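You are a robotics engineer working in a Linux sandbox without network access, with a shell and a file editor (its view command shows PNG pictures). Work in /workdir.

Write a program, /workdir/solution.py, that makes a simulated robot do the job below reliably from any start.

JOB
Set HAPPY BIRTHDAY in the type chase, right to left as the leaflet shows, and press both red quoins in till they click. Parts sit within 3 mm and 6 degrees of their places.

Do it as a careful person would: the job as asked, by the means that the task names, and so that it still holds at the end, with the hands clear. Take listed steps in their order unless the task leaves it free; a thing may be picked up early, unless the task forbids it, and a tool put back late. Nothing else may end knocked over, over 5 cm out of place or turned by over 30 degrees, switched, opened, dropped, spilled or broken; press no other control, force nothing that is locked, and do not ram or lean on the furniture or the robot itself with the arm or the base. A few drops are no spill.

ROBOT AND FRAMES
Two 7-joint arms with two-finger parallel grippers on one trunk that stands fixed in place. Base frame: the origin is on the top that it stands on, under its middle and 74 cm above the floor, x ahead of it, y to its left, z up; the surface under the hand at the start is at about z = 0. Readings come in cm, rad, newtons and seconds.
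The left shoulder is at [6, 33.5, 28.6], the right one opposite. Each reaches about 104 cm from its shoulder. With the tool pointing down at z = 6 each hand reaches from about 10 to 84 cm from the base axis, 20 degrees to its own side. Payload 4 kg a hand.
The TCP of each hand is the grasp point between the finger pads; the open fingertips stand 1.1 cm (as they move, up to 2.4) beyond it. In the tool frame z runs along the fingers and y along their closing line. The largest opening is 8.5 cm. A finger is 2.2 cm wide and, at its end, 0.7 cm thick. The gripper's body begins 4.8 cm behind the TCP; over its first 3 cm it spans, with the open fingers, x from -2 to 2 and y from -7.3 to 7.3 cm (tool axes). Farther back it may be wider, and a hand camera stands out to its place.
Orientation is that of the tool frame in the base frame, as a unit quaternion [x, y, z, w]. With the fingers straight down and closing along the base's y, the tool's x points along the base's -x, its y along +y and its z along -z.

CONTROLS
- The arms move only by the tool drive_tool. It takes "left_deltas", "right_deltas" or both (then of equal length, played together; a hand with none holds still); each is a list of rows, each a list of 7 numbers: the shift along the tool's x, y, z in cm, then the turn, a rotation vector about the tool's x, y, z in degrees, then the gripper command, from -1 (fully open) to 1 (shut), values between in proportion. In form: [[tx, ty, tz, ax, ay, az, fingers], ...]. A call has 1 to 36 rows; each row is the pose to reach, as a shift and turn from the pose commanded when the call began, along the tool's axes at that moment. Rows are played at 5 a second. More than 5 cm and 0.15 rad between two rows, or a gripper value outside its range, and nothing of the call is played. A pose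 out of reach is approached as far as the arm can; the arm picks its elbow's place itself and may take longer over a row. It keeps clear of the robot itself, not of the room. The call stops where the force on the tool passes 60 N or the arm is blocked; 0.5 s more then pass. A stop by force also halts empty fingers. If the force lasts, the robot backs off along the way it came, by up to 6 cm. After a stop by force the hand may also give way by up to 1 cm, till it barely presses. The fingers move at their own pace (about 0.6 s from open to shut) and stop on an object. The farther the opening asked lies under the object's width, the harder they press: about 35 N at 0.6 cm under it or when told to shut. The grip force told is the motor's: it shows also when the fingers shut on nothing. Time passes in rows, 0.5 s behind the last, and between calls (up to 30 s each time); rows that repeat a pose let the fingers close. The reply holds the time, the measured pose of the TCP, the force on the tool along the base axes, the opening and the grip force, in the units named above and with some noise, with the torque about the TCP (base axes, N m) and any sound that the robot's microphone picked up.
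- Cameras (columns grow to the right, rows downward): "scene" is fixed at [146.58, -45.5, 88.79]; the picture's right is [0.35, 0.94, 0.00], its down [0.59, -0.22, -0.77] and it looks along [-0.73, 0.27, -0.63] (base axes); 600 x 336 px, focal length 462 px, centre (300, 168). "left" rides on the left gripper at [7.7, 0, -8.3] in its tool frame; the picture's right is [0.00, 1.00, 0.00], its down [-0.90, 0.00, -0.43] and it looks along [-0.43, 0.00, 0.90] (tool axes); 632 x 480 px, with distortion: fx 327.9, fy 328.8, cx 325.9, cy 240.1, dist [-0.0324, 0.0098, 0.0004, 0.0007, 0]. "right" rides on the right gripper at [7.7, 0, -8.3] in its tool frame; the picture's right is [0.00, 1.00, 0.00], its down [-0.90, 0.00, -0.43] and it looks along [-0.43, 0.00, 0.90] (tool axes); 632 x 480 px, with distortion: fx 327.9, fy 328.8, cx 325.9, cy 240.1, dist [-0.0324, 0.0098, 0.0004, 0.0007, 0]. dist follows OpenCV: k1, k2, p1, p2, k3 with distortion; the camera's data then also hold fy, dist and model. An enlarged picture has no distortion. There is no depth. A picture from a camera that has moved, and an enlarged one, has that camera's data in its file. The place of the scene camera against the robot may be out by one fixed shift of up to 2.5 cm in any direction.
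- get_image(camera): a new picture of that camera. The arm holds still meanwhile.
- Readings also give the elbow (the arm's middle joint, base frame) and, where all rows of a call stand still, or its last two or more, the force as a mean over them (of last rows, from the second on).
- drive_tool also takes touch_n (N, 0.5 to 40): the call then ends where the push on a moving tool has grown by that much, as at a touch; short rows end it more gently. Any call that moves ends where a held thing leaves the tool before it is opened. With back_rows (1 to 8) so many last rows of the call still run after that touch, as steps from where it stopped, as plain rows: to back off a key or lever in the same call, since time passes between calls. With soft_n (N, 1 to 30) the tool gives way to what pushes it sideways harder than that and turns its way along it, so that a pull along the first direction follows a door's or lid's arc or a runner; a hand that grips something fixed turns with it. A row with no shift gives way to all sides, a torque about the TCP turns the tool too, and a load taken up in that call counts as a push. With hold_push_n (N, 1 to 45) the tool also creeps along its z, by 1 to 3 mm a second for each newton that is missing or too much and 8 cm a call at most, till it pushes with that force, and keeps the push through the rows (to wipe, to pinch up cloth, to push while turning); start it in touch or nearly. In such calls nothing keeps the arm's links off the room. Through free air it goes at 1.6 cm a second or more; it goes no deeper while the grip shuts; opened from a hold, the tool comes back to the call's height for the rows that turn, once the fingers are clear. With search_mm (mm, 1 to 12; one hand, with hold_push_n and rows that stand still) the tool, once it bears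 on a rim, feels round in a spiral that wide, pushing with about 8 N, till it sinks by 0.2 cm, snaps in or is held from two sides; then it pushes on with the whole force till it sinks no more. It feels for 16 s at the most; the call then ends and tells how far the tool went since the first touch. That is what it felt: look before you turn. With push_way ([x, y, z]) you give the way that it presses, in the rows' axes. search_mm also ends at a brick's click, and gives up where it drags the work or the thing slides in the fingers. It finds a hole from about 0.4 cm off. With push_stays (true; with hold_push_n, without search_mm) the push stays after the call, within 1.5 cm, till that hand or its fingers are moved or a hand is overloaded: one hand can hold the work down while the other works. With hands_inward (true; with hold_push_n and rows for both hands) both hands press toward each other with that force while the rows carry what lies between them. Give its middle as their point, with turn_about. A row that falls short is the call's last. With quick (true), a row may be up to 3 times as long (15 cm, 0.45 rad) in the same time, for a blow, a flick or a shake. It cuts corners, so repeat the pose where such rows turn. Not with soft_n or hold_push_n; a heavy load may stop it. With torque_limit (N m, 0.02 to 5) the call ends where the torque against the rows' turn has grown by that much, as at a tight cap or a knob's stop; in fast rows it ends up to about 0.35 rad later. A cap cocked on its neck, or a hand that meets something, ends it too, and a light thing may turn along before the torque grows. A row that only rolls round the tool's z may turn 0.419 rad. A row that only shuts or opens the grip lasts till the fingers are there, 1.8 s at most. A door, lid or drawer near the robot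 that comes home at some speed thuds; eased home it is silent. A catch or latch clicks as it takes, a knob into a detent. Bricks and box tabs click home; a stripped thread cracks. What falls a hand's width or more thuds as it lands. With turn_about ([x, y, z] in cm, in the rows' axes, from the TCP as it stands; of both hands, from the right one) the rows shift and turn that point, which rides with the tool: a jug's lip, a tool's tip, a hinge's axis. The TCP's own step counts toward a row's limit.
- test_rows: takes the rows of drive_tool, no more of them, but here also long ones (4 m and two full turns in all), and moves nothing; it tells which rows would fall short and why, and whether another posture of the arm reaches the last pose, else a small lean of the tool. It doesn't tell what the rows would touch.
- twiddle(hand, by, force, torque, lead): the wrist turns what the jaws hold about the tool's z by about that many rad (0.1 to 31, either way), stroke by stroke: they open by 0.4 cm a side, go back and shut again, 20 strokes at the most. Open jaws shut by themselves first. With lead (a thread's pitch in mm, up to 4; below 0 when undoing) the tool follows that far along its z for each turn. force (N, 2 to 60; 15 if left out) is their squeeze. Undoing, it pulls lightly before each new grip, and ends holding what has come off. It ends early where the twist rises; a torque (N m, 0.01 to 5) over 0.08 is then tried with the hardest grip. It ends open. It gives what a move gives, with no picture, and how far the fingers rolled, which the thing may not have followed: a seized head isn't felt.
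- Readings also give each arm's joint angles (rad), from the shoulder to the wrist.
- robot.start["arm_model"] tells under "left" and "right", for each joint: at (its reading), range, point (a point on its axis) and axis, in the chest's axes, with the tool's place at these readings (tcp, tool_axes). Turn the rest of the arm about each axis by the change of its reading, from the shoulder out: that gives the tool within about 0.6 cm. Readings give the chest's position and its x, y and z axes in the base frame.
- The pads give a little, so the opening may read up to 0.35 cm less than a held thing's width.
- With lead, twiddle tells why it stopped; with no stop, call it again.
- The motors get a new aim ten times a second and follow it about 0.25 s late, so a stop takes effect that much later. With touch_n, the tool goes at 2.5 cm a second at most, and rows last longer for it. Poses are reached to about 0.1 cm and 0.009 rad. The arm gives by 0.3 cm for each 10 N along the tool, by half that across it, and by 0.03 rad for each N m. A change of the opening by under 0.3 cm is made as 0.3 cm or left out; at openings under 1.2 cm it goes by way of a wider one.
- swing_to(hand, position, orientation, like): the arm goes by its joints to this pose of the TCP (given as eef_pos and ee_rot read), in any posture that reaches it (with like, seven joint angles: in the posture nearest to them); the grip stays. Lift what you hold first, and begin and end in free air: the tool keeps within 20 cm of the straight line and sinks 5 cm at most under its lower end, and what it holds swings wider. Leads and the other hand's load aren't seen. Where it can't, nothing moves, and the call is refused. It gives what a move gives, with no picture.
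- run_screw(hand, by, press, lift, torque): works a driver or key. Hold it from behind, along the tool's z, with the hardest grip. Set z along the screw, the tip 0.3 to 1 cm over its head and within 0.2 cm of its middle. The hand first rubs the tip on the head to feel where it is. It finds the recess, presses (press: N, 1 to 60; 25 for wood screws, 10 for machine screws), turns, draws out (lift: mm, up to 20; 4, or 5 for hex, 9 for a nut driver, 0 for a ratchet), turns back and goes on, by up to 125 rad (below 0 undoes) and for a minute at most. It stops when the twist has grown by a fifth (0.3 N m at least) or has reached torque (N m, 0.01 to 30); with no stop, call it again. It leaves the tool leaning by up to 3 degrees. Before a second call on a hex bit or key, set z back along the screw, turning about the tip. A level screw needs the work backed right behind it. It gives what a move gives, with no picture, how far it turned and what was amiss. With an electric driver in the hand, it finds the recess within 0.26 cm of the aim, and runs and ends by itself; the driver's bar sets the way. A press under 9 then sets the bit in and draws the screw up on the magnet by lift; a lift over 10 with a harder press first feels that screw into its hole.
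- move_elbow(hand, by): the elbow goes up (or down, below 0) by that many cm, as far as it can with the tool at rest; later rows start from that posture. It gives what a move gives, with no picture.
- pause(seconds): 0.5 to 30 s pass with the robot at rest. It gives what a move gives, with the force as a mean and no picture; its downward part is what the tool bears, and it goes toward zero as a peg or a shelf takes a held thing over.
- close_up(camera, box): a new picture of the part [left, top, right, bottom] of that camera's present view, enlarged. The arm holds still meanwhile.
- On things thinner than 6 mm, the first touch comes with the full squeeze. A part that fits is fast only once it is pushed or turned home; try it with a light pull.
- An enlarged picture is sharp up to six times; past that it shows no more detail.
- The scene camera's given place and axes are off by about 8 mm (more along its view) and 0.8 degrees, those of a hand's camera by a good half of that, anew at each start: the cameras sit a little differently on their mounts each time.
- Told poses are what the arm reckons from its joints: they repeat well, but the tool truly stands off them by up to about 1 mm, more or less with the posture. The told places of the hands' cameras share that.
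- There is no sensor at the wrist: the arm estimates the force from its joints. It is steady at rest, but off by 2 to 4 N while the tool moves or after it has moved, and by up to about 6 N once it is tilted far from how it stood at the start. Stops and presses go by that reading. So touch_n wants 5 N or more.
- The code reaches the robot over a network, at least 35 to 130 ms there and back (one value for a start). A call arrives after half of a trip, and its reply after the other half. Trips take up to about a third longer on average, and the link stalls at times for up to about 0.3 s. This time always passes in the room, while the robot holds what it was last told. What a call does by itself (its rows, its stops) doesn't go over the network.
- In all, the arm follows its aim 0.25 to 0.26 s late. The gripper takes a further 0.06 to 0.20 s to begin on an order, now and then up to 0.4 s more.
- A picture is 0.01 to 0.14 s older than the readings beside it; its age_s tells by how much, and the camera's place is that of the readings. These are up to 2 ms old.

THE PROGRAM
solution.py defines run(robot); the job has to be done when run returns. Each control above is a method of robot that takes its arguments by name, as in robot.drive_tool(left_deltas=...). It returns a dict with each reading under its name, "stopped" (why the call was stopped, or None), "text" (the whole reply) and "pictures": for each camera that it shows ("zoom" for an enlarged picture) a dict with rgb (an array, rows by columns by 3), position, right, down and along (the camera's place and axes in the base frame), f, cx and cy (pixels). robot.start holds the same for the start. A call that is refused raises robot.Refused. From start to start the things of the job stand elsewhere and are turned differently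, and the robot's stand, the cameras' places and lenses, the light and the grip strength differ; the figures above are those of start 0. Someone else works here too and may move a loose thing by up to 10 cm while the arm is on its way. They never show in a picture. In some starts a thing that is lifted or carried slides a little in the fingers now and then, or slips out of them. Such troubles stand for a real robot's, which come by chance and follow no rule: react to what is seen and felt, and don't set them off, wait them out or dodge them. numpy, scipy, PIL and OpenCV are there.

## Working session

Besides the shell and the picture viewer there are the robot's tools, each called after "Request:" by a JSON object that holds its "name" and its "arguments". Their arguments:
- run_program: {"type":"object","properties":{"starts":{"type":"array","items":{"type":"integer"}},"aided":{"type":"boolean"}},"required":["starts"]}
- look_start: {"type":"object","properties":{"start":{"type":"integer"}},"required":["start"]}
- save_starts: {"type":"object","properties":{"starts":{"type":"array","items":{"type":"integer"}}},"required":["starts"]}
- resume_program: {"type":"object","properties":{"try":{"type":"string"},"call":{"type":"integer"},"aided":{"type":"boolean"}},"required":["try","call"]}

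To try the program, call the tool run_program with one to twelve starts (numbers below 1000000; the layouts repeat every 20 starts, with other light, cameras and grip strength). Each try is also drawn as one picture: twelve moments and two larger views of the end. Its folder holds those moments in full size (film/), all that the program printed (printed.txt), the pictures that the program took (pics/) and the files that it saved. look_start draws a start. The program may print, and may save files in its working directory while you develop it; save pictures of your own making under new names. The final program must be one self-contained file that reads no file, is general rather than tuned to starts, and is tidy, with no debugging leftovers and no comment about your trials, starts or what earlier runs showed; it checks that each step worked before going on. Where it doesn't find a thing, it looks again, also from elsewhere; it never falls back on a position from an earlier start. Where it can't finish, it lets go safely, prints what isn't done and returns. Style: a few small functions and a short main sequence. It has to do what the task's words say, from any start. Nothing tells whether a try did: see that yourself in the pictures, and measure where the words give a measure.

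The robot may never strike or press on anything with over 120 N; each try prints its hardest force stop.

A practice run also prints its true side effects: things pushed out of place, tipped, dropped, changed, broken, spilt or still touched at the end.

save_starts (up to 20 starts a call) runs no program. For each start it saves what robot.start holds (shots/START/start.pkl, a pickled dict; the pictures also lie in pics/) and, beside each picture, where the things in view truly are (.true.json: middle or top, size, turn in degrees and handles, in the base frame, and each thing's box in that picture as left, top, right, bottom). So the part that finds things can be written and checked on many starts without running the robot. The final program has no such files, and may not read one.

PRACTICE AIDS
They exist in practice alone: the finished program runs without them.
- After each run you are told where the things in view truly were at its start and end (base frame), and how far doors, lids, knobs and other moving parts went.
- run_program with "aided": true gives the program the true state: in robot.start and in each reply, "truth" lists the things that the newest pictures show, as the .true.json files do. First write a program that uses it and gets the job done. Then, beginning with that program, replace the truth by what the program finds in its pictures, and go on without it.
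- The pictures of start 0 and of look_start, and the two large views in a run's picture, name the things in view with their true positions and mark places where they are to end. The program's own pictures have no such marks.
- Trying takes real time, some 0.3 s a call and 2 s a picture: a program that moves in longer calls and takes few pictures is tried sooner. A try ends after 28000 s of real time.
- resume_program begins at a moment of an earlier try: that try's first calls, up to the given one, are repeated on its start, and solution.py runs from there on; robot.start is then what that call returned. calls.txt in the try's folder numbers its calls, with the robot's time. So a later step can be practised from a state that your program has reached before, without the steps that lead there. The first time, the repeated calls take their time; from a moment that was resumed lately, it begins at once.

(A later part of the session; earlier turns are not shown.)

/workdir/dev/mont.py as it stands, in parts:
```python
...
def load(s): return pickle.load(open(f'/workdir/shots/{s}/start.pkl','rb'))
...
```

```bash
cd /workdir && cat src/e_move.py src/f_job.py src/z_debug.py
```

```text
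# ---------------------------------------------------------------- getting about

def raised(joints, by, aside=0.0):
    """The posture with the shoulder pitched back and turned aside."""
    return joints + [aside, -by, 0, 0, 0, by if abs(joints[4]) < 0.3 and joints[5] + by < 1.95 else 0, 0]


def way_is_free(scene, arm, postures):
    path = np.concatenate([np.linspace(a, b, 16) for a, b in zip(postures, postures[1:])])
    centres, radii = arm.balls(path, arm.gap, arm.holding)
    lowest = (centres[..., 2] - radii).min(1)
    room = min(0.5, scene.room(centres[:1], radii) - 0.1, scene.room(centres[-1:], radii) - 0.1)
    return lowest.min() > min(3.7, lowest[0] - 0.1, lowest[-1] - 0.1) and scene.room(centres, radii) > room


def travel(scene, arm, goal):
    """Swing to a posture by the lowest way that is free; false if there is none."""
    if arm is not scene.arm:
        for other in scene.arms:
            if other is not arm:
                park(scene, other)
        scene.arm = arm
    return swing_round(scene, arm, goal)


def swing_round(scene, arm, goal):
    start = arm.joints
    ways = [[]] + [[raised((start + goal) / 2, by, aside)] for by in (0.04, 0.1, 0.2) for aside in (0, -0.25, 0.25)]
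    ways += [[raised(start, by), raised(goal, by)] for by in (0.12, 0.3, 0.55)]
    for way in ways:
        if way_is_free(scene, arm, [start, *way, goal]):
            if all(arm.swing(joints) for joints in [*way, goal]):
                return True
            if way or np.abs(arm.joints - start).max() > 0.01:
                break
    return False


def park(scene, arm):
    side = np.sign(arm.shoulder[1])
    if not arm.parked:
        if not swing_round(scene, arm, arm.posture(np.array([38, 28 * side, 44]), tool_turn(0.4 * side))):
            raise Trouble(f"the {arm.side} arm found no way out of the work")
        arm.parked = True


def effort(scene, arm, joints):
    """What it costs to bring an arm to a posture."""
    return np.abs(joints - arm.joints).max() / 3 + (arm is not scene.arm) + 0.5 * (not arm.calibrated)


def aim_camera(scene, spot, distance, arms=None, yaws=np.radians(range(0, 360, 30)), leans=(0, 0.45, 0.9, -0.3)):
    """Bring a hand's camera to look at a spot of the table; that arm, or None."""
    choices = []
    for arm, yaw, lean in itertools.product(arms or scene.arms, yaws, leans):
        turn = tool_turn(yaw, lean)
        joints = arm.posture(at_height(spot[:2], 1.0) - turn.apply(CAMERA_AT + distance * CAMERA_AIM), turn)
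        if joints is not None and scene.clearance(*arm.balls(joints, arm.gap)) > 2:
            choices.append((effort(scene, arm, joints) + abs(lean), arm, joints))
    for _, arm, joints in sorted(choices, key=lambda choice: choice[0])[:12]:
        if travel(scene, arm, joints):
            return arm
    return None


# ---------------------------------------------------------------- looking

GOOD_READING = 0.2


def read_spot(arm, view, spot, known, close_ups):
    """Read the thing at a spot, from an enlarged picture if it is far off."""
    if view.scale(spot) < 13:
        if not any(close_up.shows(spot, HEIGHT / 2, margin=3.5) for close_up in close_ups):
            close_ups.append(arm.close_up(view, spot))
        view = next((close_up for close_up in close_ups if close_up.shows(spot, HEIGHT / 2, margin=3.5)), close_ups[-1])
    return read_block(view, spot)


def observe(scene, arm):
    """Take a picture and bring the list of loose parts up to date."""
    view, close_ups = arm.look(), []
    scene.parts = [part for part in scene.parts if not shows_bare_table(view, part)]
    for spot in warm_spots(view):
        known = min(scene.parts, key=lambda part: apart(part.pose, spot), default=None)
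        if known and apart(known.pose, spot) > 2:
            known = None
        if known and known.name and view.scale(spot) < 13:
            continue
        seen = read_spot(arm, view, spot, known, close_ups)
        if seen.misfit > GOOD_READING:
            seen = Part(None, np.r_[spot, 0])
        if not known:
            scene.parts.append(seen)
        elif seen.name:
            known.name, known.pose, known.misfit = seen.name, seen.pose, seen.misfit
    return view


def survey(scene):
    """Look over the table with both hands, from above anything that may stand on it."""
    views = []
    for arm in scene.arms:
        views.append(View(arm.robot.start["pictures"][arm.side], arm.mount))
        arm.drive(np.r_[arm.aim[:2], max(arm.aim[2], LEAFLET_TOP + 7)])
    for x, y, lean in ((33, 20, 0.5), (55, 20, 0.0), (46, 14, 0.25), (46, 28, 0.25)):
        for arm in scene.arms:
            side = np.sign(arm.shoulder[1])
            joints = arm.posture(np.array([x, y * side, LEAFLET_TOP + 7]), tool_turn(0.1 * side, lean))
            if joints is not None and swing_round(scene, arm, joints):
                views.append(observe(scene, arm))
        scene.chase = find_chase(views) if len(views) > 4 else None
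        if scene.chase is not None:
            table = map_layers(views, 0.0)[0]
            pieces, _ = ndimage.label(ndimage.binary_opening(table, iterations=2))
            scene.table = pieces == np.bincount(pieces[pieces > 0]).argmax()
            scene.leaflet = find_leaflet(table, scene.chase)
            return
    raise Trouble("the chase wasn't found")


def calibrate(scene, arm):
    """Find how the camera sits on its mount, from views of the chase from either end."""
    views = []
    ways = scene.chase[2] + np.array([0, np.pi])
    for way in sorted(ways, key=lambda way: abs(wrap(way - scene.arms[0].turn.as_euler("ZYX")[0] - np.pi))):
        for ahead in (-5, 4):
            spot = to_world(np.r_[scene.chase[:2], way], np.array([ahead, 0]))
            if aim_camera(scene, spot, 18, [arm], way + np.array([0, -0.3, 0.3]), (0, 0.3)):
                views.append(arm.look())
    values = fit_chase(views, scene.chase, scene.ends, arm.mount) if len(views) > 2 else None
    if values is None:
        raise Trouble("the chase's edges weren't seen")
    scene.chase, arm.mount, arm.calibrated = values[:3], values[3:], True


def search(scene, name, places):
    """Look near the given places, at what couldn't be read, and then all over, until a part shows up."""
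    unread = [part.pose for part in scene.parts if not part.name]
    everywhere = MAP[::36, ::36][scene.table[::36, ::36]]
    everywhere = sorted(everywhere, key=lambda spot: apart(spot, scene.chase))
    for spot, distance in [(spot, 30) for spot in places] + [(spot, 20) for spot in unread] + [(spot, 34) for spot in everywhere]:
        if any(part.name == name for part in scene.parts):
            return
        arm = aim_camera(scene, spot, distance)
        if arm:
            arm.open_to(WIDE_OPEN)
            observe(scene, arm)


# ---------------------------------------------------------------- taking parts

# twist: the tool's yaw against the block's; shift: along the fingers' width; play: what the opening has to spare.
Grasp = namedtuple("Grasp", "arm twist lean shift play direct")
HOVER = 4.8 * UP


def tool_pose(grasp, pose, base):
    """Where the tool is when it has this grasp on a block that stands at a pose."""
    yaw, slant = pose[2] + grasp.twist, abs(np.sin(grasp.lean))
    turn = tool_turn(yaw, grasp.lean)
    pinch = at_height(to_world(np.r_[pose[:2], yaw], np.array([grasp.shift, 0])), base + 1.78 + 0.12 * slant)
    return pinch - turn.apply(UP * (1.75 - 0.55 * slant)), turn


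def span(grasp, name):
    return DEPTH * abs(np.cos(grasp.twist)) + WIDTHS[name] * abs(np.sin(grasp.twist))


def hover_posture(grasp, pose, base):
    """The posture above a grasp, if both it and the grasp are in reach."""
    position, turn = tool_pose(grasp, pose, base)
    low, high = (grasp.arm.posture(at, turn) for at in (position, position + HOVER))
    return None if low is None or high is None or np.abs(high - low).max() > 0.6 else high


def grasp_clearance(scene, grasp, part):
    joints = grasp.arm.posture(*tool_pose(grasp, part.pose, part.base))
    if joints is None:
        return -1.0
    return scene.clearance(*grasp.arm.balls(joints, span(grasp, part.name) + grasp.play), but=part)


def setting_grasps(scene, name, place):
    """Upright grasps by top and bottom, with the fingers clear of the side that meets the line."""
    back = 1.25 - WIDTHS[name] / 2
    grasps = [Grasp(arm, twist, 0.0, -back * np.cos(twist), play, True)
              for arm, twist, play in itertools.product(scene.arms, (0, np.pi), (1.1, 0.6))]
    return [grasp for grasp in grasps if hover_posture(grasp, place, SLOT_FLOOR) is not None]


def fetching_grasps(scene):
    """Any grasps that will do to carry a part to a better place."""
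    leans = np.radians([0, 15, 30, 42, 52, 60, -15, -32])
    return [Grasp(arm, twist, lean, shift, play, False) for arm, twist, lean, (shift, play) in itertools.product(
        scene.arms, np.radians(range(0, 360, 15)), leans, ((0, 1.2), (0, 0.6), (0.6, 0.6), (-0.6, 0.6)))]


def ranked(scene, grasps, parts):
    """The pairs of grasp and part that are in reach and clear of other things, best first."""
    choices = []
    for grasp, part in itertools.product(grasps, parts):
        joints = hover_posture(grasp, part.pose, part.base)
        if joints is not None:
            awkward = 3 * abs(np.sin(2 * grasp.twist)) + abs(grasp.lean) + (grasp.play < 1) + abs(grasp.shift) * (not grasp.direct)
            cost = effort(scene, grasp.arm, joints) + awkward + apart(part.pose, grasp.arm.shoulder) / 40
            choices.append((cost, grasp, part))
    choices.sort(key=lambda choice: choice[0])
    return ((grasp, part) for _, grasp, part in choices if grasp_clearance(scene, grasp, part) > 0.15)


def choices(scene, name, place):
    parts = [part for part in scene.parts if part.name == name]
    yield from ranked(scene, setting_grasps(scene, name, place), parts)
    yield from ranked(scene, fetching_grasps(scene), parts)


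def approach(scene, name, place):
    """Hover over a part with this name and measure it afresh; the grasp to take it with, and the part."""
    for grasp, part in itertools.islice(choices(scene, name, place), 40):
        arm = grasp.arm
        if not arm.calibrated:
            calibrate(scene, arm)
        joints = hover_posture(grasp, part.pose, part.base)
        if joints is None or not travel(scene, arm, joints):
            continue
        arm.open_to(span(grasp, name) + 2.2)
        view = observe(scene, arm)
        seen = fit_block(view, name, part.pose, part.base)
        if part not in scene.parts or part.name != name or seen.misfit > GOOD_READING:
            if part.name == name:
                part.name = None
            raise Missing(part.pose)
        if abs(wrap(seen.pose[2] + grasp.twist - yaw_of(arm.turn))) > np.pi / 2 and (name in "HI" or name == QUOIN):
            seen.pose[2] += np.pi
        part.pose = seen.pose
        position, turn = tool_pose(grasp, part.pose, part.base)
        near = apart(position, arm.aim) < 3 and (turn * arm.turn.inv()).magnitude() < 0.3
        if near and grasp_clearance(scene, grasp, part) > 0.1 and arm.can_drive(position, turn):
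            return grasp, part
    raise Trouble(f"no way was found to take the {name}")


def yaw_of(turn):
    x, y, _ = turn.apply([0, 1, 0])
    return np.arctan2(-x, y)


class Missing(Trouble):
    pass


def take(scene, grasp, part):
    arm, width = grasp.arm, span(grasp, part.name)
    position, turn = tool_pose(grasp, part.pose, part.base)
    arm.open_to(width + grasp.play)
    arm.drive(position + 2 * UP, turn)
    if arm.drive(position, step=0.4, touch=7) and arm.position[2] > position[2] + 0.35:
        raise Trouble("the fingers met something on the way down")
    arm.open_to(0)
    if arm.gap < 0.85 or grasp.direct and abs(arm.gap - DEPTH) > 0.07:
        arm.open_to(width + grasp.play)
        raise Trouble(f"the {part.name} wasn't gripped squarely")
    arm.holding = True
    scene.parts.remove(part)
    arm.drive(position + HOVER)


def free_spots(scene, near):
    """Places of the table with room all round, nearest first."""
    spots = MAP[::4, ::4][ndimage.distance_transform_edt(scene.table)[::4, ::4] * MAP_STEP > 4.5]
    spots = spots[outside(to_local(scene.chase, spots), CHASE_HALF) > 4.5]
    for part in scene.parts:
        spots = spots[apart(spots, part.pose) > 6]
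    reach = np.array([apart(spots, arm.shoulder) for arm in scene.arms])
    handy = (np.abs(reach - 50) < 17)[scene.arms.index(scene.arm)]
    return spots[np.argsort(apart(spots, near) + 0.5 * apart(spots, scene.chase) + 100 * ~handy)]


def put_down(scene, grasp, part, place):
    """Stand the held part on a free spot from which it can go straight into the chase."""
    arm, setting = grasp.arm, setting_grasps(scene, part.name, place)
    for spot, twist in itertools.product(free_spots(scene, arm.position)[:60], (0, -0.4, 0.4, -0.9, 0.9)):
        moved = Part(part.name, np.r_[spot, part.pose[2] + twist])
        joints = hover_posture(grasp, moved.pose, 0.0)
        if joints is None or grasp_clearance(scene, grasp, moved) < 0.2 or not any(ranked(scene, setting, [moved])):
            continue
        if not travel(scene, arm, joints):
            continue
        position, _ = tool_pose(grasp, moved.pose, 0.0)
        arm.drive(position + 3 * UP)
        if arm.drive(position - 0.1 * UP, step=0.4, touch=6) and arm.position[2] > position[2] + 1.2:
            arm.drive(position + HOVER)
            continue
        arm.open_to(arm.gap + 1.4)
        scene.parts.append(moved)
        arm.drive(position + HOVER)
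        return
    raise Trouble(f"no place was found to put the {part.name} down")


# ---------------------------------------------------------------- setting parts

def in_line(scene, index, x, dy=0.0):
    return np.r_[to_world(scene.chase, np.array([x, LINES[index].y + dy])), scene.chase[2]]


def measure_chase(scene, arm):
    view = arm.look()
    pose = fit_chase([view], scene.chase, scene.ends)
    if pose is None:
        raise Trouble("the chase isn't where it was")
    scene.chase = pose


def lower_into_slot(scene, grasp, index, x, nudges):
    """Feel the held part into the slot, trying a little to either side; its sideways offset once it is in."""
    arm = grasp.arm
    for dx, dy in nudges:
        seat, turn = tool_pose(grasp, in_line(scene, index, x + dx, dy), SLOT_FLOOR)
        arm.drive(seat + 1.5 * UP, turn)
        arm.drive(seat + 1.3 * UP + np.r_[(seat - arm.position)[:2], 0])
        arm.drive(arm.aim - 1.8 * UP, step=0.25, touch=6)
        if arm.position[2] < seat[2] + 0.6:
            return
        arm.drive(np.r_[arm.aim[:2], seat[2] + 1.5])
    raise Trouble("the part didn't go into the slot")


def close_up_to_line(scene, grasp, index, x):
    """Slide the held part toward the arrow until it meets the line; where its middle then is."""
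    arm = grasp.arm
    goal, _ = tool_pose(grasp, in_line(scene, index, x + 0.6), 0.0)
    arm.drive(np.r_[arm.position[:2], arm.position[2] + 0.15])
    way = spin(scene.chase[2])[:, 0]
    arm.drive(arm.aim + at_height(way * (way @ (goal - arm.aim)[:2]), 0.0), step=0.1, touch=6)
    return x + 0.6 - way @ (goal - arm.position)[:2]


SIDEWAYS = (0, 0.08, -0.08, 0.16, -0.16, 0.25, -0.25)


def set_letter(scene, grasp, index, name, x):
    lower_into_slot(scene, grasp, index, scene.ends[index] - WIDTHS[name] / 2 - 0.7, [(0, dy) for dy in SIDEWAYS])
    return close_up_to_line(scene, grasp, index, x)


def set_quoin(scene, grasp, index, x):
    """The quoin only just fits, so it is brought against the line above the chase and lowered from there."""
    arm = grasp.arm
    rim, turn = tool_pose(grasp, in_line(scene, index, min(x, scene.ends[index] - 1) - 0.7), CHASE_TOP)
    arm.drive(rim + 1.5 * UP, turn)
    arm.drive(rim - 0.6 * UP, step=0.25, touch=6)
    arm.drive(arm.position + 0.15 * UP)
    met = close_up_to_line(scene, grasp, index, x)
    lower_into_slot(scene, grasp, index, met - 0.06, [(dx, dy) for dy in SIDEWAYS[:5] for dx in (0, -0.07, 0.07)])
    return met


def set_part(scene, grasp, index, name, x):
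    arm = grasp.arm
    joints = hover_posture(grasp, in_line(scene, index, x), SLOT_FLOOR)
    if joints is None or not travel(scene, arm, joints):
        raise Trouble("no way was found to the chase")
    measure_chase(scene, arm)
    met = set_quoin(scene, grasp, index, x) if name == QUOIN else set_letter(scene, grasp, index, name, x)
    arm.open_to(DEPTH + 1.0)
    arm.drive(arm.aim + HOVER)
    view, pose = arm.look(), in_line(scene, index, met)
    if name == QUOIN:
        if not is_red(view, pose, SLOT_FLOOR + HEIGHT):
            raise Trouble("the quoin isn't in its place")
    else:
        seen = fit_block(view, name, pose, SLOT_FLOOR, top_only=True)
        if seen.misfit > 0.35 or apart(seen.pose, pose) > 0.6:
            raise Trouble(f"the {name} isn't in its place")
        met = to_local(scene.chase, seen.pose[:2])[0]
    scene.ends[index] = met - WIDTHS[name] / 2
    scene.counts[index] += 1


def home(line, count):
    """The x in the chase of a line's part with this number."""
    widths = [WIDTHS[name] for name in line.names[:count + 1]]
    return line.length / 2 - sum(widths) + widths[-1] / 2


def bring(scene, index):
    """Find the line's next part and set it, starting over after any mishap."""
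    name, x = LINES[index].names[scene.counts[index]], home(LINES[index], scene.counts[index])
    places, last = [], None
    for _ in range(10):
        try:
            search(scene, name, places)
            place = in_line(scene, index, x)
            grasp, part = approach(scene, name, place)
            places = [part.pose]
            take(scene, grasp, part)
            if grasp.direct:
                return set_part(scene, grasp, index, name, x)
            put_down(scene, grasp, part, place)
        except Trouble as trouble:
            last = trouble
            print("TROUBLE", trouble)
            arm = scene.arm
            places = [arm.position] + places
            if arm.holding:
                raise
            arm.drive(np.r_[arm.aim[:2], max(arm.aim[2], 8.3)])
    raise Trouble(last)


def press_quoin(scene, index, clicks):
    """Press on the line's quoin with shut fingers, harder and harder until it clicks."""
    arm = scene.arm
    if arm.clicks > clicks:
        return
    top = at_height(in_line(scene, index, scene.ends[index] + WIDTHS[QUOIN] / 2 - 0.3)[:2], SLOT_FLOOR + HEIGHT + 2.4)
    arm.open_to(0)
    arm.drive(top + 1.0 * UP)
    arm.drive(top - 0.6 * UP, step=0.25, touch=6)
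    while arm.clicks == clicks and arm.force[2] < 52 and arm.aim[2] > top[2] - 4.5:
        arm.drive(arm.aim - 0.25 * UP)
    arm.drive(top + HOVER)
    if arm.clicks == clicks:
        raise Trouble("the quoin didn't click")


def run(robot):
    scene = Scene(robot)
    try:
        survey(scene)
        for index, line in enumerate(LINES):
            for _ in line.names:
                clicks = sum(arm.clicks for arm in scene.arms)
                bring(scene, index)
            press_quoin(scene, index, clicks - sum(arm.clicks for arm in scene.arms if arm is not scene.arm))
        for arm in scene.arms:
            park(scene, arm)
    except Trouble as trouble:
        print("Not done:", trouble)


# ======================================================== DEBUG HARNESS (not in the final program)
import time as _time, pickle as _pickle, traceback as _tb
np.set_printoptions(precision=2, suppress=True, linewidth=200)
_S = {"n": 0, "clock": 0, "t0": _time.time(), "truth": []}
def _log(*a): print(f"[{_S['n']:4d} {_S['clock']:6.1f} {_time.time()-_S['t0']:5.0f}]", *[str(x).replace('np.float64', '') for x in a])
class _Robot:
    def __init__(s, r): s.r = r; s.start = r.start; s.Refused = r.Refused
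    def __getattr__(s, k):
        def call(**kw):
            _S["n"] += 1
            try: rep = getattr(s.r, k)(**kw)
            except s.r.Refused as e: _log("  REFUSED", k, kw.get("hand"), np.array(kw.get("position", 0)), str(e)[:200]); raise
            _S["clock"] = rep.get("clock", _S["clock"])
            if rep.get("truth") and k == "get_image": _S["truth"] = rep["truth"]
            ex = [l[:220] for l in rep["text"].split("\n") if not l.startswith(("left", "right", "chest", "clock")) and "changed by as much" not in l and "every row is in reach" not in l]
            if ex and k not in ("get_image", "close_up"): _log("  TEXT", k, ex)
            return rep
        return call
def _short(x):
    if isinstance(x, Part): return f"{x.name}{np.r_[x.pose[:2], np.degrees(wrap(x.pose[2]))]}b{x.base}m{x.misfit:.2f}"
    if isinstance(x, Arm): return x.side
    if isinstance(x, Grasp): return f"G({x.arm.side} tw{np.degrees(x.twist):.0f} ln{np.degrees(x.lean):.0f} sh{x.shift:.2f} pl{x.play} {'direct' if x.direct else 'fetch'})"
    if isinstance(x, (Scene, View)): return ""
    if isinstance(x, (tuple, list)): return "(" + " ".join(map(_short, x[:20])) + ")"
    if isinstance(x, float): return f"{x:.2f}"
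    return str(x)
def _trace(name, after=None, args=True):
    if name not in globals(): return
    f = globals()[name]
    def g(*a, **k):
        if args: _log(">", name, *map(_short, a))
        r = f(*a, **k)
        if after: _log("<", name, _short(r), after(*a))
        return r
    globals()[name] = g
_drive, _swing = Arm.drive, Arm.swing
def _d(s, position, turn=None, step=2.0, touch=None):
    try:
        r = "?"; r = _drive(s, position, turn, step, touch); return r
    finally: _log("    drive", s.side[0], position, "at", s.position - position, "F", s.force, "gap", s.gap, "TOUCH" if r is True else "", f"t{touch}" if touch else "")
def _s(s, joints):
    try: return _swing(s, joints)
    finally: _log("    swing", s.side[0], s.aim, "err", s.position - s.aim, "q", s.joints, "gap", s.gap, "F", s.force)
Arm.drive, Arm.swing = _d, _s
_trace("survey", lambda sc: f"chase {sc.chase} leaflet {sc.leaflet} table {MAP[sc.table].min(0)} {MAP[sc.table].max(0)}\n" + "\n".join(sorted(map(_short, sc.parts))))
_trace("calibrate", lambda sc, arm: f"{sc.chase} {arm.mount[:3]} {np.degrees(arm.mount[3:])}")
_trace("measure_chase", lambda sc, arm: f"{sc.chase[:2]} {np.degrees(sc.chase[2]):.2f}", False)
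_trace("approach", lambda *a: "")
_trace("close_up_to_line", lambda sc, g, i, x: f"nominal {x:.2f}", False)
_trace("set_part", lambda sc, *a: f"ends {np.array(sc.ends)}")
for _n in ("put_down", "press_quoin", "bring", "park", "aim_camera", "stand_up", "recover"): _trace(_n)
_trace("read_block", lambda *a: "", False)
_fit = fit_block
def fit_block(*a, **k):
    r = _fit(*a, **k)
    if k.get("top_only"): _log("  verify", _short(r), r.pose - a[2])
    return r
_run = run
def run(robot):
    try: _run(_Robot(robot))
    except Exception: _log(_tb.format_exc()); raise
    _log("END")
```

```bash
cd /workdir && ls runs && grep -v "drive r\|swing r\|read_block\|drive l" runs/015_start20/printed.txt | cut -c1-230 | head -150
```

```text
003_start8
004_start0
005_start0
006_start0
007_start0
008_start0
009_start0
010_start0
011_start20
012_start20
013_start20
014_start20
015_start20
[   0    0.0     0] > survey 
[  11    9.5     8]     swing l [33.  20.  33.5] err [-0.03  0.   -0.01] q [ 0.24  0.31 -0.04  1.51 -0.17  1.78  2.77] gap 8.51 F [ 4.2 -1.8 -2.2]
[  25   16.0    16]     swing l [55.  20.  33.5] err [0.07 0.02 0.02] q [ 0.24  0.48 -0.03  1.14  0.01  1.52  2.77] gap 8.51 F [-0.4 -0.2 -0.4]
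[  28   16.0    18] < survey None chase [54. -6.  0.] leaflet [56.   25.5   0.03] table [ -8. -42.] [118.   42.5]
A[ 59.45 -15.83 124.32]b0.0m0.03
B[  77.71  -12.84 -167.6 ]b0.0m0.09
D[  16.03   -0.76 -175.01]b0.0m0.04
E[ 70.71 -11.72   2.67]b0.0m0.07
H[  56.81    9.98 -163.77]b0.0m0.04
H[ 52.04 -16.94 104.65]b0.0m0.19
I[ 34.3  -15.7  114.01]b0.0m0.03
N[ 25.1  -11.97 179.21]b0.0m0.04
None[41.91 -4.    0.  ]b0.0m1.00
P[ 49.93   5.59 -24.49]b0.0m0.04
P[62.6   4.74 54.11]b0.0m0.05
R[  89.99   -6.26 -123.17]b0.0m0.14
T[ 39.93 -22.79 -16.19]b0.0m0.02
Y[27.83  8.61 33.51]b0.0m0.03
Y[75.79  8.22 81.73]b0.0m0.07
Y[77.53  8.33 81.47]b0.0m0.04
quoin[ 75.92 -29.62 117.88]b0.0m0.08
quoin[70.17  0.97 11.69]b0.0m0.07
quoin[71.63  1.19 10.88]b0.0m0.07
[  28   16.0    18] > bring  0
[  28   16.0    18] > approach  H [58.7 -3.2  0. ]
[  28   16.0    18] > calibrate  left
[  28   16.0    18] > aim_camera  [49. -6.] 18 (left) [ 0.  -0.3  0.3] (0 0.30)
[  28   16.0    18] > park  right
[  30   21.5    21]     swing l [52.02 -6.   10.09] err [-0.02  0.01 -0.05] q [ 0.68  0.88 -0.05  1.16  0.04  1.1   2.42] gap 8.51 F [ 1.2 -0.2  0.6]
[  31   21.5    21] > aim_camera  [58. -6.] 18 (left) [ 0.  -0.3  0.3] (0 0.30)
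[  32   23.3    22]     swing l [60.89 -5.11 10.09] err [ 0.    0.06 -0.05] q [ 0.61  1.05  0.01  0.79 -0.01  1.3   2.24] gap 8.51 F [ 1.1 -0.9 -0.7]
[  33   23.3    22] > aim_camera  [59. -6.] 18 (left) [3.14 2.84 3.44] (0 0.30)
[  34   31.6    26]     swing l [56.11 -5.11 10.09] err [-0.01  0.02 -0.01] q [ 0.65  0.94  0.01  1.03 -0.01  1.17 -0.34] gap 8.51 F [ 0.9  0.6 -0.9]
[  35   31.6    27] > aim_camera  [50. -6.] 18 (left) [3.14 2.84 3.44] (0 0.30)
[  36   33.4    27]     swing l [47.11 -5.11 10.09] err [-0.06 -0.02  0.05] q [ 0.75  0.78  0.01  1.37 -0.01  0.99 -0.44] gap 8.51 F [ 2.3 -0.7 -0.4]
[  37   33.4    28] < calibrate None [54.88 -6.02 -0.  ] [ 0.09  0.03 -0.17] [ 0.05  0.22 -0.26]
[  38   42.6    32]     swing l [57.12 10.07  8.33] err [-0.01  0.02  0.  ] q [ 0.39  0.81 -0.06  1.38  0.06  0.95  2.4 ] gap 8.51 F [ 1.6 -0.8 -2.1]
[  41   43.8    34] < approach (G(left tw180 ln0 sh0.33 pl1.1 direct) H[  56.91   10.28 -163.72]b0.0m0.05) 
[  46   50.8    38] > set_part  G(left tw180 ln0 sh0.33 pl1.1 direct) 0 H 4.71
[  47   60.2    46]     swing l [59.26 -3.22  9.13] err [ 0.   -0.03 -0.03] q [ 0.6   0.99  0.02  0.96 -0.02  1.19 -0.58] gap 2.39 F [ 0.8 -0.1  0.1]
[  48   60.2    46] < measure_chase None [54.89 -6.01] -0.08
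[  53   69.0    53] < close_up_to_line 4.90 nominal 4.71
[  56   71.1    55]   verify H[59.56 -3.27 -0.06]b0.8m0.06 [-0.24 -0.06  0.  ]
[  56   71.1    55] < set_part None ends [3.75 8.08]
[  56   71.1    55] > bring  0
[  56   71.1    55] > approach  A [57.66 -3.21 -0.  ]
[  56   71.1    55] > calibrate  right
[  56   71.1    55] > aim_camera  [49.89 -6.  ] 18 (right) [-0.  -0.3  0.3] (0 0.30)
[  56   71.1    55] > park  left
[  57   81.1    59]     swing l [38. 28. 44.] err [-0.02  0.02  0.02] q [ 0.1   0.03 -0.06  1.41  0.01  1.71  2.58] gap 3.36 F [ 1.6  0.4 -1.5]
[  59   84.1    61] > aim_camera  [58.89 -6.01] 18 (right) [-0.  -0.3  0.3] (0 0.30)
[  61   85.9    62] > aim_camera  [59.89 -6.01] 18 (right) [3.14 2.84 3.44] (0 0.30)
[  63   95.0    67] > aim_camera  [50.89 -6.  ] 18 (right) [3.14 2.84 3.44] (0 0.30)
[  65   96.7    68] < calibrate None [55.1  -6.07  0.  ] [-0.12  0.64 -0.54] [-0.9  -0.18  0.42]
[  69  104.9    73] < approach (G(right tw180 ln0 sh0.23 pl1.1 direct) A[ 60.68 -16.12 123.99]b0.0m0.04) 
[  74  111.7    77] > set_part  G(right tw180 ln0 sh0.23 pl1.1 direct) 0 A 2.77
[  76  119.3    84] < measure_chase None [55.1  -6.08] -0.01
[  81  127.3    90] < close_up_to_line 2.58 nominal 2.77
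[  84  129.5    92]   verify A[57.85 -3.36  0.75]b0.8m0.07 [ 0.17 -0.08  0.01]
[  84  129.5    92] < set_part None ends [1.73 8.08]
[  84  129.5    92] > bring  0
[  84  129.5    92] > approach  P [56.03 -3.28 -0.  ]
[  88  133.2    95] < approach (G(right tw180 ln0 sh0.43 pl1.1 direct) P[ 50.25   5.78 -24.32]b0.0m0.03) 
[  93  139.7    98] > set_part  G(right tw180 ln0 sh0.43 pl1.1 direct) 0 P 0.93
[  95  142.2   101] < measure_chase None [55.08 -6.07] 0.03
[ 100  150.0   107] < close_up_to_line 0.92 nominal 0.93
[ 103  152.2   109]   verify P[55.98 -3.33  1.41]b0.8m0.07 [-0.02 -0.06  0.02]
[ 103  152.2   109] < set_part None ends [0.08 8.08]
[ 103  152.2   109] > bring  0
[ 103  152.2   109] > approach  P [54.36 -3.27  0.  ]
[ 108  156.7   113] < approach (G(right tw180 ln0 sh0.43 pl1.1 direct) P[64.11  4.92 53.9 ]b0.0m0.04) 
[ 113  163.6   116] > set_part  G(right tw180 ln0 sh0.43 pl1.1 direct) 0 P -0.72
[ 115  167.0   120] < measure_chase None [55.12 -6.07] -0.02
[ 120  174.8   127] < close_up_to_line -0.82 nominal -0.72
[ 123  177.0   128]   verify P[54.36 -3.32  0.6 ]b0.8m0.09 [ 0.06 -0.04  0.01]
[ 123  177.0   128] < set_part None ends [-1.58  8.08]
[ 123  177.0   128] > bring  0
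[ 123  177.0   128] > approach  Y [52.61 -3.27 -0.  ]
[ 127  180.2   131] < approach (G(right tw180 ln0 sh0.28 pl1.1 direct) Y[29.29  8.37 33.66]b0.0m0.03) 
[ 132  187.0   134] > set_part  G(right tw180 ln0 sh0.28 pl1.1 direct) 0 Y -2.51
[ 134  189.0   137] < measure_chase None [55.06 -6.09] 0.01
[ 139  197.1   144] < close_up_to_line -2.50 nominal -2.51
[ 142  199.2   146]   verify Y[52.53 -3.34  0.07]b0.8m0.07 [-0.03 -0.05  0.  ]
[ 142  199.2   146] < set_part None ends [-3.5   8.08]
[ 142  199.2   146] > bring  0
[ 142  199.2   146] > approach  quoin [50.58 -3.29  0.  ]
TROUBLE [ 75.92 -29.62   2.06]
[ 147  205.0   150] > approach  quoin [50.58 -3.29  0.  ]
[ 150  208.5   153] < approach (G(right tw180 ln15 sh0.00 pl1.2 fetch) quoin[72.13  1.23 11.44]b0.0m0.02) 
[ 155  215.0   157] > put_down  G(right tw180 ln15 sh0.00 pl1.2 fetch) quoin[72.13  1.23 11.44]b0.0m0.02 [50.58 -3.29  0.  ]
[ 160  222.6   162] > approach  quoin [50.58 -3.29  0.  ]
[ 164  225.7   165] < approach (G(right tw180 ln0 sh0.25 pl1.1 direct) quoin[ 66.09 -18.04  11.79]b0.0m0.06) 
[ 169  232.3   168] > set_part  G(right tw180 ln0 sh0.25 pl1.1 direct) 0 quoin -4.48
[ 171  234.6   171] < measure_chase None [55.1  -6.06] 0.02
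[ 176  243.2   178] < close_up_to_line -4.32 nominal -4.48
[ 186  253.0   188] < set_part None ends [-5.32  8.08]
[ 186  253.0   188] > press_quoin  0 0
[ 195  261.8   195]   TEXT drive_tool ['heard: snap']
[ 196  263.2   197] > bring  1
[ 196  263.2   197] > aim_camera  [ 75.92 -29.62   2.06] 20
[ 199  267.5   200] > approach  B [62.3  -8.86  0.  ]
[ 203  271.1   203] < approach (G(right tw0 ln15 sh0.00 pl1.2 fetch) B[  79.65  -13.16 -167.36]b0.0m0.05) 
[ 208  277.6   206] > put_down  G(right tw0 ln15 sh0.00 pl1.2 fetch) B[  79.65  -13.16 -167.36]b0.0m0.05 [62.3  -8.86  0.  ]
[ 213  285.0   211] > approach  B [62.3  -8.86  0.  ]
[ 217  288.3   214] < approach (G(right tw0 ln0 sh-0.37 pl1.1 direct) B[  70.1   -18.01 -167.11]b0.0m0.05) 
[ 222  295.0   217] > set_part  G(right tw0 ln0 sh-0.37 pl1.1 direct) 1 B 7.20
[ 224  303.6   224] < measure_chase None [55.11 -6.09] 0.03
[ 229  311.3   230] < close_up_to_line 7.08 nominal 7.20
[ 232  313.4   232]   verify B[62.32 -8.92 -0.7 ]b0.8m0.07 [ 0.12 -0.03 -0.01]
[ 232  313.4   232] < set_part None ends [-5.32  6.33]
[ 232  313.4   232] > bring  1
[ 232  313.4   232] > approach  I [60.94 -8.88  0.  ]
[ 236  319.0   235] < approach (G(right tw180 ln0 sh0.75 pl1.1 direct) I[ 35.66 -16.12 113.47]b0.0m0.05) 
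[ 241  326.1   239] > set_part  G(right tw180 ln0 sh0.75 pl1.1 direct) 1 I 5.82
[ 243  332.3   244] < measure_chase None [55.12 -6.11] 0.02
[ 248  339.9   250] < close_up_to_line 5.64 nominal 5.82
[ 251  342.1   252]   verify I[60.96 -8.81  0.29]b0.8m0.15 [0.2 0.1 0. ]
[ 251  342.1   252] < set_part None ends [-5.32  5.34]
[ 251  342.1   252] > bring  1
[ 251  342.1   252] > aim_camera  [ 70.69 -42.77   0.  ] 20
[ 255  349.9   256] > aim_camera  [ 54. -14.] 34
[ 257  353.2   258] > aim_camera  [54.  4.] 34
[ 259  355.3   260] > aim_camera  [ 72. -14.] 34
[ 262  357.9   262] > aim_camera  [72.  4.] 34
[ 265  360.9   264] > approach  R [59.55 -8.9   0.  ]
[ 269  375.2   271] < approach (G(right tw0 ln52 sh0.00 pl1.2 fetch) R[  92.48   -6.5  -127.89]b0.0m0.04) 
[ 274  381.8   275] > put_down  G(right tw0 ln52 sh0.00 pl1.2 fetch) R[  92.48   -6.5  -127.89]b0.0m0.04 [59.55 -8.9   0.  ]
[ 280  394.6   286] > approach  R [59.55 -8.9   0.  ]
[ 285  402.5   291] < approach (G(right tw0 ln0 sh-0.36 pl1.1 direct) R[  70.1   -17.96 -151.1 ]b0.0m0.04) 
[ 290  409.0   294] > set_part  G(right tw0 ln0 sh-0.36 pl1.1 direct) 1 R 4.43
[ 292  416.7   301] < measure_chase None [55.13 -6.08] 0.06
[ 297  424.6   307] < close_up_to_line 4.28 nominal 4.43
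[ 300  427.0   309]   verify R[59.55 -8.92  0.09]b0.8m0.08 [ 0.13 -0.04  0.  ]
[ 300  427.0   309] < set_part None ends [-5.32  3.52]
[ 300  427.0   309] > bring  1
[ 300  427.0   309] > approach  T [57.83 -8.88  0.  ]
[ 304  430.9   312] < approach (G(right tw0 ln0 sh-0.41 pl1.1 direct) T[ 41.33 -23.37 -16.71]b0.0m0.04) 
[ 309  437.4   315] > set_part  G(right tw0 ln0 sh-0.41 pl1.1 direct) 1 T 2.69
[ 311  440.1   318] < measure_chase None [55.11 -6.08] 0.03
[ 316  448.4   324] < close_up_to_line 2.76 nominal 2.69
[ 319  450.6   326]   verify T[57.79 -8.94  0.48]b0.8m0.15 [-0.08 -0.06  0.01]
[ 319  450.6   326] < set_part None ends [-5.32  1.83]
[ 319  450.6   326] > bring  1
[ 319  450.6   326] > approach  H [56.04 -8.88  0.  ]
[ 323  455.7   329] < approach (G(right tw180 ln0 sh0.33 pl1.1 direct) H[ 53.73 -17.46 104.47]b0.0m0.05) 
[ 328  462.3   332] > set_part  G(right tw180 ln0 sh0.33 pl1.1 direct) 1 H 0.93
[ 330  468.8   338] < measure_chase None [55.11 -6.08] 0.03
[ 335  476.7   344] < close_up_to_line 0.86 nominal 0.93
[ 338  479.0   346]   verify H[55.97 -8.9   0.12]b0.8m0.06 [-0.01 -0.02  0.  ]
[ 338  479.0   346] < set_part None ends [-5.32 -0.07]
```

```bash
cd /workdir && ls shots/0 shots/0/pics && python3 - <<'E'
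import json,glob
for s in range(20):
    T={}
    for f in glob.glob(f'shots/{s}/pics/*.true.json'):
        d=json.load(open(f))
        if s==0 and 'scene' in f: print(str(d)[:900])
E
```

```text
shots/0:
pics
start.pkl

shots/0/pics:
000_left.json
000_left.png
000_left.true.json
000_right.json
000_right.png
000_right.true.json
000_scene.json
000_scene.png
000_scene.true.json
{'time_s': 0.0, 'things': [{'name': 'wooden letter h block', 'centre': [53.6, -17.4, 1.2], 'size': [1.8, 2.4, 2.3], 'yaw': 104.0, 'tilt': 0, 'foot_top_z': [0.0, 2.3], 'box': [279, 185, 289, 197]}, {'name': 'wooden letter a block', 'centre': [60.6, -16.0, 1.2], 'size': [2.0, 2.4, 2.3], 'yaw': 124.0, 'tilt': 0, 'foot_top_z': [0.0, 2.3], 'box': [291, 200, 303, 213]}, {'name': 'wooden letter p block', 'centre': [64.0, 5.0, 1.2], 'size': [1.6, 2.4, 2.3], 'yaw': 53.0, 'tilt': 0, 'foot_top_z': [0.0, 2.3], 'box': [369, 191, 377, 203]}, {'name': 'wooden letter p block', 'centre': [50.2, 5.9, 1.2], 'size': [1.6, 2.4, 2.3], 'yaw': -25.0, 'tilt': 0, 'foot_top_z': [0.0, 2.3], 'box': [351, 162, 359, 171]}, {'name': 'wooden letter y block', 'centre': [77.7, 8.6, 1.2], 'size': [2.0, 2.4, 2.3], 'yaw': 82.0, 'tilt': 0, 'foot_top_z': [0.0, 2.3], 'box': [404, 222, 416, 235]}, {'name': 'wooden letter b block
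```

```bash
cd /workdir && sed -n '/^\[ 4[4-9][0-9]/,$p' runs/015_start20/printed.txt | cut -c1-200 | head -90; echo ......; awk '/close_up_to_line -4.32/{f=1} f{print; n++} n>26{exit}' runs/015_start20/printed.txt | cut -c1-200
```

```text
[ 440  619.1   447]     drive r [48.26 -8.9   5.83] at [-0.08  0.01 -0.01] F [-2.6  0.4 -0.1] gap 2.39  
[ 441  619.9   448]     drive r [48.34 -8.9   5.63] at [-0.13  0.01 -0.05] F [-2.9 -0.5  0.3] gap 2.39  
[ 442  621.4   450]     drive r [48.34 -8.9   3.83] at [-0.14  0.05  1.49] F [-2.9 -1.9  0.3] gap 2.39 TOUCH t6
[ 443  622.1   451]     drive r [48.34 -8.9   5.83] at [-0.12  0.03 -0.06] F [-3.6 -0.4 -1.7] gap 2.39  
[ 444  622.9   452]     drive r [48.19 -8.9   5.83] at [-0.02  0.03 -0.04] F [-1.9 -0.5 -1.9] gap 2.39  
[ 445  623.7   453]     drive r [48.21 -8.92  5.63] at [-0.02  0.04 -0.08] F [-2.3 -0.8 -0.8] gap 2.39  
[ 446  625.2   454]     drive r [48.21 -8.92  3.83] at [-0.04  0.04  1.47] F [-1.6  0.3  1.1] gap 2.39 TOUCH t6
[ 447  626.0   455]     drive r [48.21 -8.92  5.83] at [-0.04  0.01 -0.09] F [-2.   1.2 -1.4] gap 2.39  
[ 448  626.8   456]     drive r [48.33 -8.9   5.83] at [-0.11 -0.02  0.01] F [-2.5  0.8 -1.1] gap 2.39  
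[ 449  627.5   457]     drive r [48.44 -8.87  5.63] at [-0.16  0.02 -0.05] F [-3.7 -0.3 -1.4] gap 2.39  
[ 450  628.9   459]     drive r [48.44 -8.87  3.83] at [-0.18 -0.01  1.51] F [-3.5 -0.2  0.6] gap 2.39 TOUCH t6
[ 451  629.7   459]     drive r [48.44 -8.87  5.83] at [-0.17  0.02 -0.08] F [-3.8 -0.6 -0.9] gap 2.39  
[ 452  630.5   460]     drive r [48.26 -8.82  5.83] at [-0.05 -0.05 -0.01] F [-2.3 -0.5 -0.5] gap 2.39  
[ 453  631.3   461]     drive r [48.31 -8.76  5.63] at [-0.06 -0.07 -0.01] F [-3.  -1.  -0.6] gap 2.39  
[ 454  632.6   463]     drive r [48.31 -8.76  3.83] at [-0.12 -0.02  1.47] F [-3.2 -0.5 -0.4] gap 2.39 TOUCH t6
[ 455  633.4   464]     drive r [48.31 -8.76  5.83] at [-0.08 -0.02 -0.03] F [-3.3 -0.2 -1. ] gap 2.39  
[ 456  634.1   465]     drive r [48.19 -8.82  5.83] at [ 0.    0.05 -0.06] F [-2.5 -0.4 -1. ] gap 2.39  
[ 457  634.9   466]     drive r [48.19 -8.86  5.63] at [ 0.    0.01 -0.05] F [-1.7  0.6  0.2] gap 2.39  
[ 458  636.4   467]     drive r [48.19 -8.86  3.83] at [-0.05  0.01  1.43] F [-1.3 -0.2  0.5] gap 2.39 TOUCH t6
[ 459  637.2   468]     drive r [48.19 -8.86  5.83] at [-0.03 -0.02 -0.07] F [-1.4  0.5  0.3] gap 2.39  
[ 460  638.0   469]     drive r [48.33 -8.82  5.83] at [-0.08  0.03 -0.01] F [-3.1 -0.7  0. ] gap 2.39  
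[ 461  638.7   470]     drive r [48.41 -8.84  5.63] at [-0.14  0.06 -0.06] F [-3.5 -0.5 -0.6] gap 2.39  
[ 462  640.2   472]     drive r [48.41 -8.84  3.83] at [-0.18  0.08  1.43] F [-3.4 -0.8  1.1] gap 2.39 TOUCH t6
[ 463  641.0   473]     drive r [48.41 -8.84  5.83] at [-0.14  0.05 -0.08] F [-2.8 -0.4 -0.6] gap 2.39  
[ 464  641.8   474]     drive r [48.26 -8.98  5.83] at [-0.07  0.03  0.03] F [-1.9  1.1 -1.2] gap 2.39  
[ 465  642.6   475]     drive r [48.33 -9.    5.63] at [-0.13  0.04  0.01] F [-2.6 -0.6 -0.2] gap 2.39  
[ 466  644.3   478]     drive r [48.33 -9.    3.83] at [-0.13  0.07  1.3 ] F [-4.1 -0.9 -0.4] gap 2.39 TOUCH t6
[ 467  645.1   479]     drive r [48.33 -9.    5.83] at [-0.11  0.   -0.06] F [-2.3 -0.4 -1. ] gap 2.39  
[ 468  645.9   479]     drive r [48.19 -8.98  5.83] at [ 0.01 -0.05  0.  ] F [-2.1 -0.7 -0.8] gap 2.39  
[ 469  646.6   480]     drive r [48.18 -8.92  5.63] at [-0.   -0.01 -0.03] F [-1.8 -0.9 -0.4] gap 2.39  
[ 470  648.8   484]     drive r [48.18 -8.92  3.83] at [-0.06  0.07  0.66] F [-0.9  0.6 -0.4] gap 2.39 TOUCH t6
[ 471  649.7   485]     drive r [48.18 -8.92  4.49] at [ 0.05  0.05 -0.01] F [ 0.6 -0.6 -0.9] gap 3.4  
[ 472  650.9   485]     drive r [48.18 -8.92  9.29] at [ 0.05 -0.01  0.06] F [ 0.8  0.8 -0.2] gap 3.4  
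[ 473  650.9   486] < set_part None ends [-5.32 -7.56]
[ 473  650.9   486] > press_quoin  1 1
[ 474  652.2   486]     drive r [48.18 -8.92  9.29] at [ 0.05 -0.01 -0.04] F [ 0.8  0.6 -0.3] gap 0.0  
[ 475  653.2   487]     drive r [48.27 -8.9   6.3 ] at [-0.   -0.   -0.03] F [-0.2 -0.4 -1.2] gap 0.0  
[ 476  655.0   488]     drive r [48.27 -8.9   4.7 ] at [ 0.03 -0.    0.82] F [ 0.  -0.1  0. ] gap 0.0 TOUCH t6
[ 477  655.7   489]     drive r [48.27 -8.9   5.27] at [0.05 0.02 0.24] F [-1.3 -0.2  3.4] gap 0.0  
[ 478  656.5   490]     drive r [48.27 -8.9   5.02] at [0.06 0.02 0.47] F [-3.4 -1.3  9.3] gap 0.0  
[ 479  657.3   490]     drive r [48.27 -8.9   4.77] at [0.08 0.03 0.71] F [-4.6 -2.  13.2] gap 0.0  
[ 480  658.1   491]     drive r [48.27 -8.9   4.52] at [0.07 0.03 0.95] F [-5.4 -3.2 18.7] gap 0.0  
[ 481  658.9   492]     drive r [48.27 -8.9   4.27] at [0.06 0.05 1.2 ] F [-6.5 -3.8 22.6] gap 0.0  
[ 482  659.6   493]     drive r [48.27 -8.9   4.02] at [0.06 0.05 1.45] F [-7.7 -4.4 26.4] gap 0.0  
[ 483  660.4   494]     drive r [48.27 -8.9   3.77] at [0.07 0.05 1.69] F [-9.5 -5.3 32.2] gap 0.0  
[ 484  661.3   495]     drive r [48.27 -8.9   3.52] at [0.08 0.06 1.94] F [-10.7  -6.   36.1] gap 0.0  
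[ 485  662.1   496]     drive r [48.27 -8.9   3.27] at [0.08 0.06 2.18] F [-12.3  -5.8  41.7] gap 0.0  
[ 486  662.9   497]     drive r [48.27 -8.9   3.02] at [0.09 0.06 2.43] F [-13.6  -6.4  45.6] gap 0.0  
[ 487  663.7   499]     drive r [48.27 -8.9   2.77] at [0.1  0.06 2.67] F [-15.7  -7.6  51.6] gap 0.0  
[ 488  664.8   500]   TEXT drive_tool ['stops so far: 1, the hardest at 60 N', 'stopped in row 1 (right hand): the force on the tool passed its limit at 60 N (the readings are from after the stop); th
[ 488  664.8   500]     drive r [48.27 -8.9   2.52] at [0.12 0.03 2.98] F [-1.8 -0.9  2.2] gap 0.0  
Not done: the right arm was stopped: stopped in row 1 (right hand): the force on the tool passed its limit at 60 N (the readings are from after the stop); the commanded pose is now the measured one
[ 488  664.8   500] END
......
[ 176  243.2   178] < close_up_to_line -4.32 nominal -4.48
[ 177  244.0   179]     drive r [50.47 -3.26  5.83] at [0.02 0.03 0.01] F [-0.8 -1.2 -0.5] gap 2.39  
[ 178  244.8   180]     drive r [50.45 -3.29  5.63] at [ 0.03  0.05 -0.04] F [-0.5  0.3 -0.7] gap 2.39  
[ 179  246.2   181]     drive r [50.45 -3.29  3.83] at [-0.01  0.05  1.38] F [-1.4  0.2 -1.1] gap 2.39 TOUCH t6
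[ 180  247.0   182]     drive r [50.45 -3.29  5.83] at [0.04 0.05 0.1 ] F [-1.   0.2 -1.4] gap 2.39  
[ 181  247.8   183]     drive r [50.4  -3.26  5.83] at [0.05 0.02 0.04] F [-1.1  0.2 -1.5] gap 2.39  
[ 182  248.5   184]     drive r [50.35 -3.28  5.63] at [-0.    0.03  0.02] F [-0.1  0.3 -1.2] gap 2.39  
[ 183  250.6   186]     drive r [50.35 -3.28  3.83] at [0.01 0.03 0.64] F [-0.1 -0.2  0.5] gap 2.39 TOUCH t6
[ 184  251.8   187]     drive r [50.35 -3.28  4.47] at [ 0.01  0.03 -0.  ] F [ 0.3 -0.4 -0.2] gap 3.4  
[ 185  253.0   187]     drive r [50.35 -3.28  9.27] at [0.02 0.04 0.04] F [ 0.4 -0.6 -0.1] gap 3.4  
[ 186  253.0   188] < set_part None ends [-5.32  8.08]
[ 186  253.0   188] > press_quoin  0 0
[ 187  254.3   188]     drive r [50.35 -3.28  9.27] at [ 0.01  0.05 -0.  ] F [ 0.4 -0.5 -0.1] gap 0.0  
[ 188  255.2   189]     drive r [50.48 -3.26  6.3 ] at [ 0.05 -0.03  0.03] F [ 0.9 -0.1 -1.8] gap 0.0  
[ 189  257.1   190]     drive r [50.48 -3.26  4.7 ] at [0.03 0.   0.69] F [-0.1 -0.3  0.7] gap 0.0 TOUCH t6
[ 190  257.9   191]     drive r [50.48 -3.26  5.14] at [0.04 0.01 0.25] F [-0.9 -0.7  3.4] gap 0.0  
[ 191  258.7   192]     drive r [50.48 -3.26  4.89] at [0.05 0.03 0.49] F [-2.5 -1.8  9. ] gap 0.0  
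[ 192  259.5   193]     drive r [50.48 -3.26  4.64] at [0.05 0.05 0.73] F [-3.7 -2.6 12.6] gap 0.0  
[ 193  260.2   193]     drive r [50.48 -3.26  4.39] at [0.07 0.04 0.97] F [-5.2 -4.  18. ] gap 0.0  
[ 194  261.0   194]     drive r [50.48 -3.26  4.14] at [0.08 0.04 1.21] F [-6.3 -4.6 21.4] gap 0.0  
[ 195  261.8   195]   TEXT drive_tool ['heard: snap']
[ 195  261.8   195]     drive r [50.48 -3.26  3.89] at [0.1  0.06 1.43] F [-7.5 -4.8 24.3] gap 0.0  
[ 196  263.2   197]     drive r [50.48 -3.26 10.1 ] at [ 0.04  0.01 -0.03] F [ 0.9 -1.2 -0.6] gap 0.0  
[ 196  263.2   197] > bring  1
[ 196  263.2   197] > aim_camera  [ 75.92 -29.62   2.06] 20
[ 197  266.1   199]     swing r [ 73.42 -29.62  12.02] err [ 0.01 -0.05 -0.01] q [ 0.05  1.06  0.01  0.7  -0.01  1.38 -0.04] gap 0.0 F [ 0.7 -0.7  0.5]
[ 198  267.5   199]     drive r [ 73.42 -29.62  12.02] at [-0.   -0.   -0.02] F [ 0.6 -0.7  0.6] gap 8.51  
```

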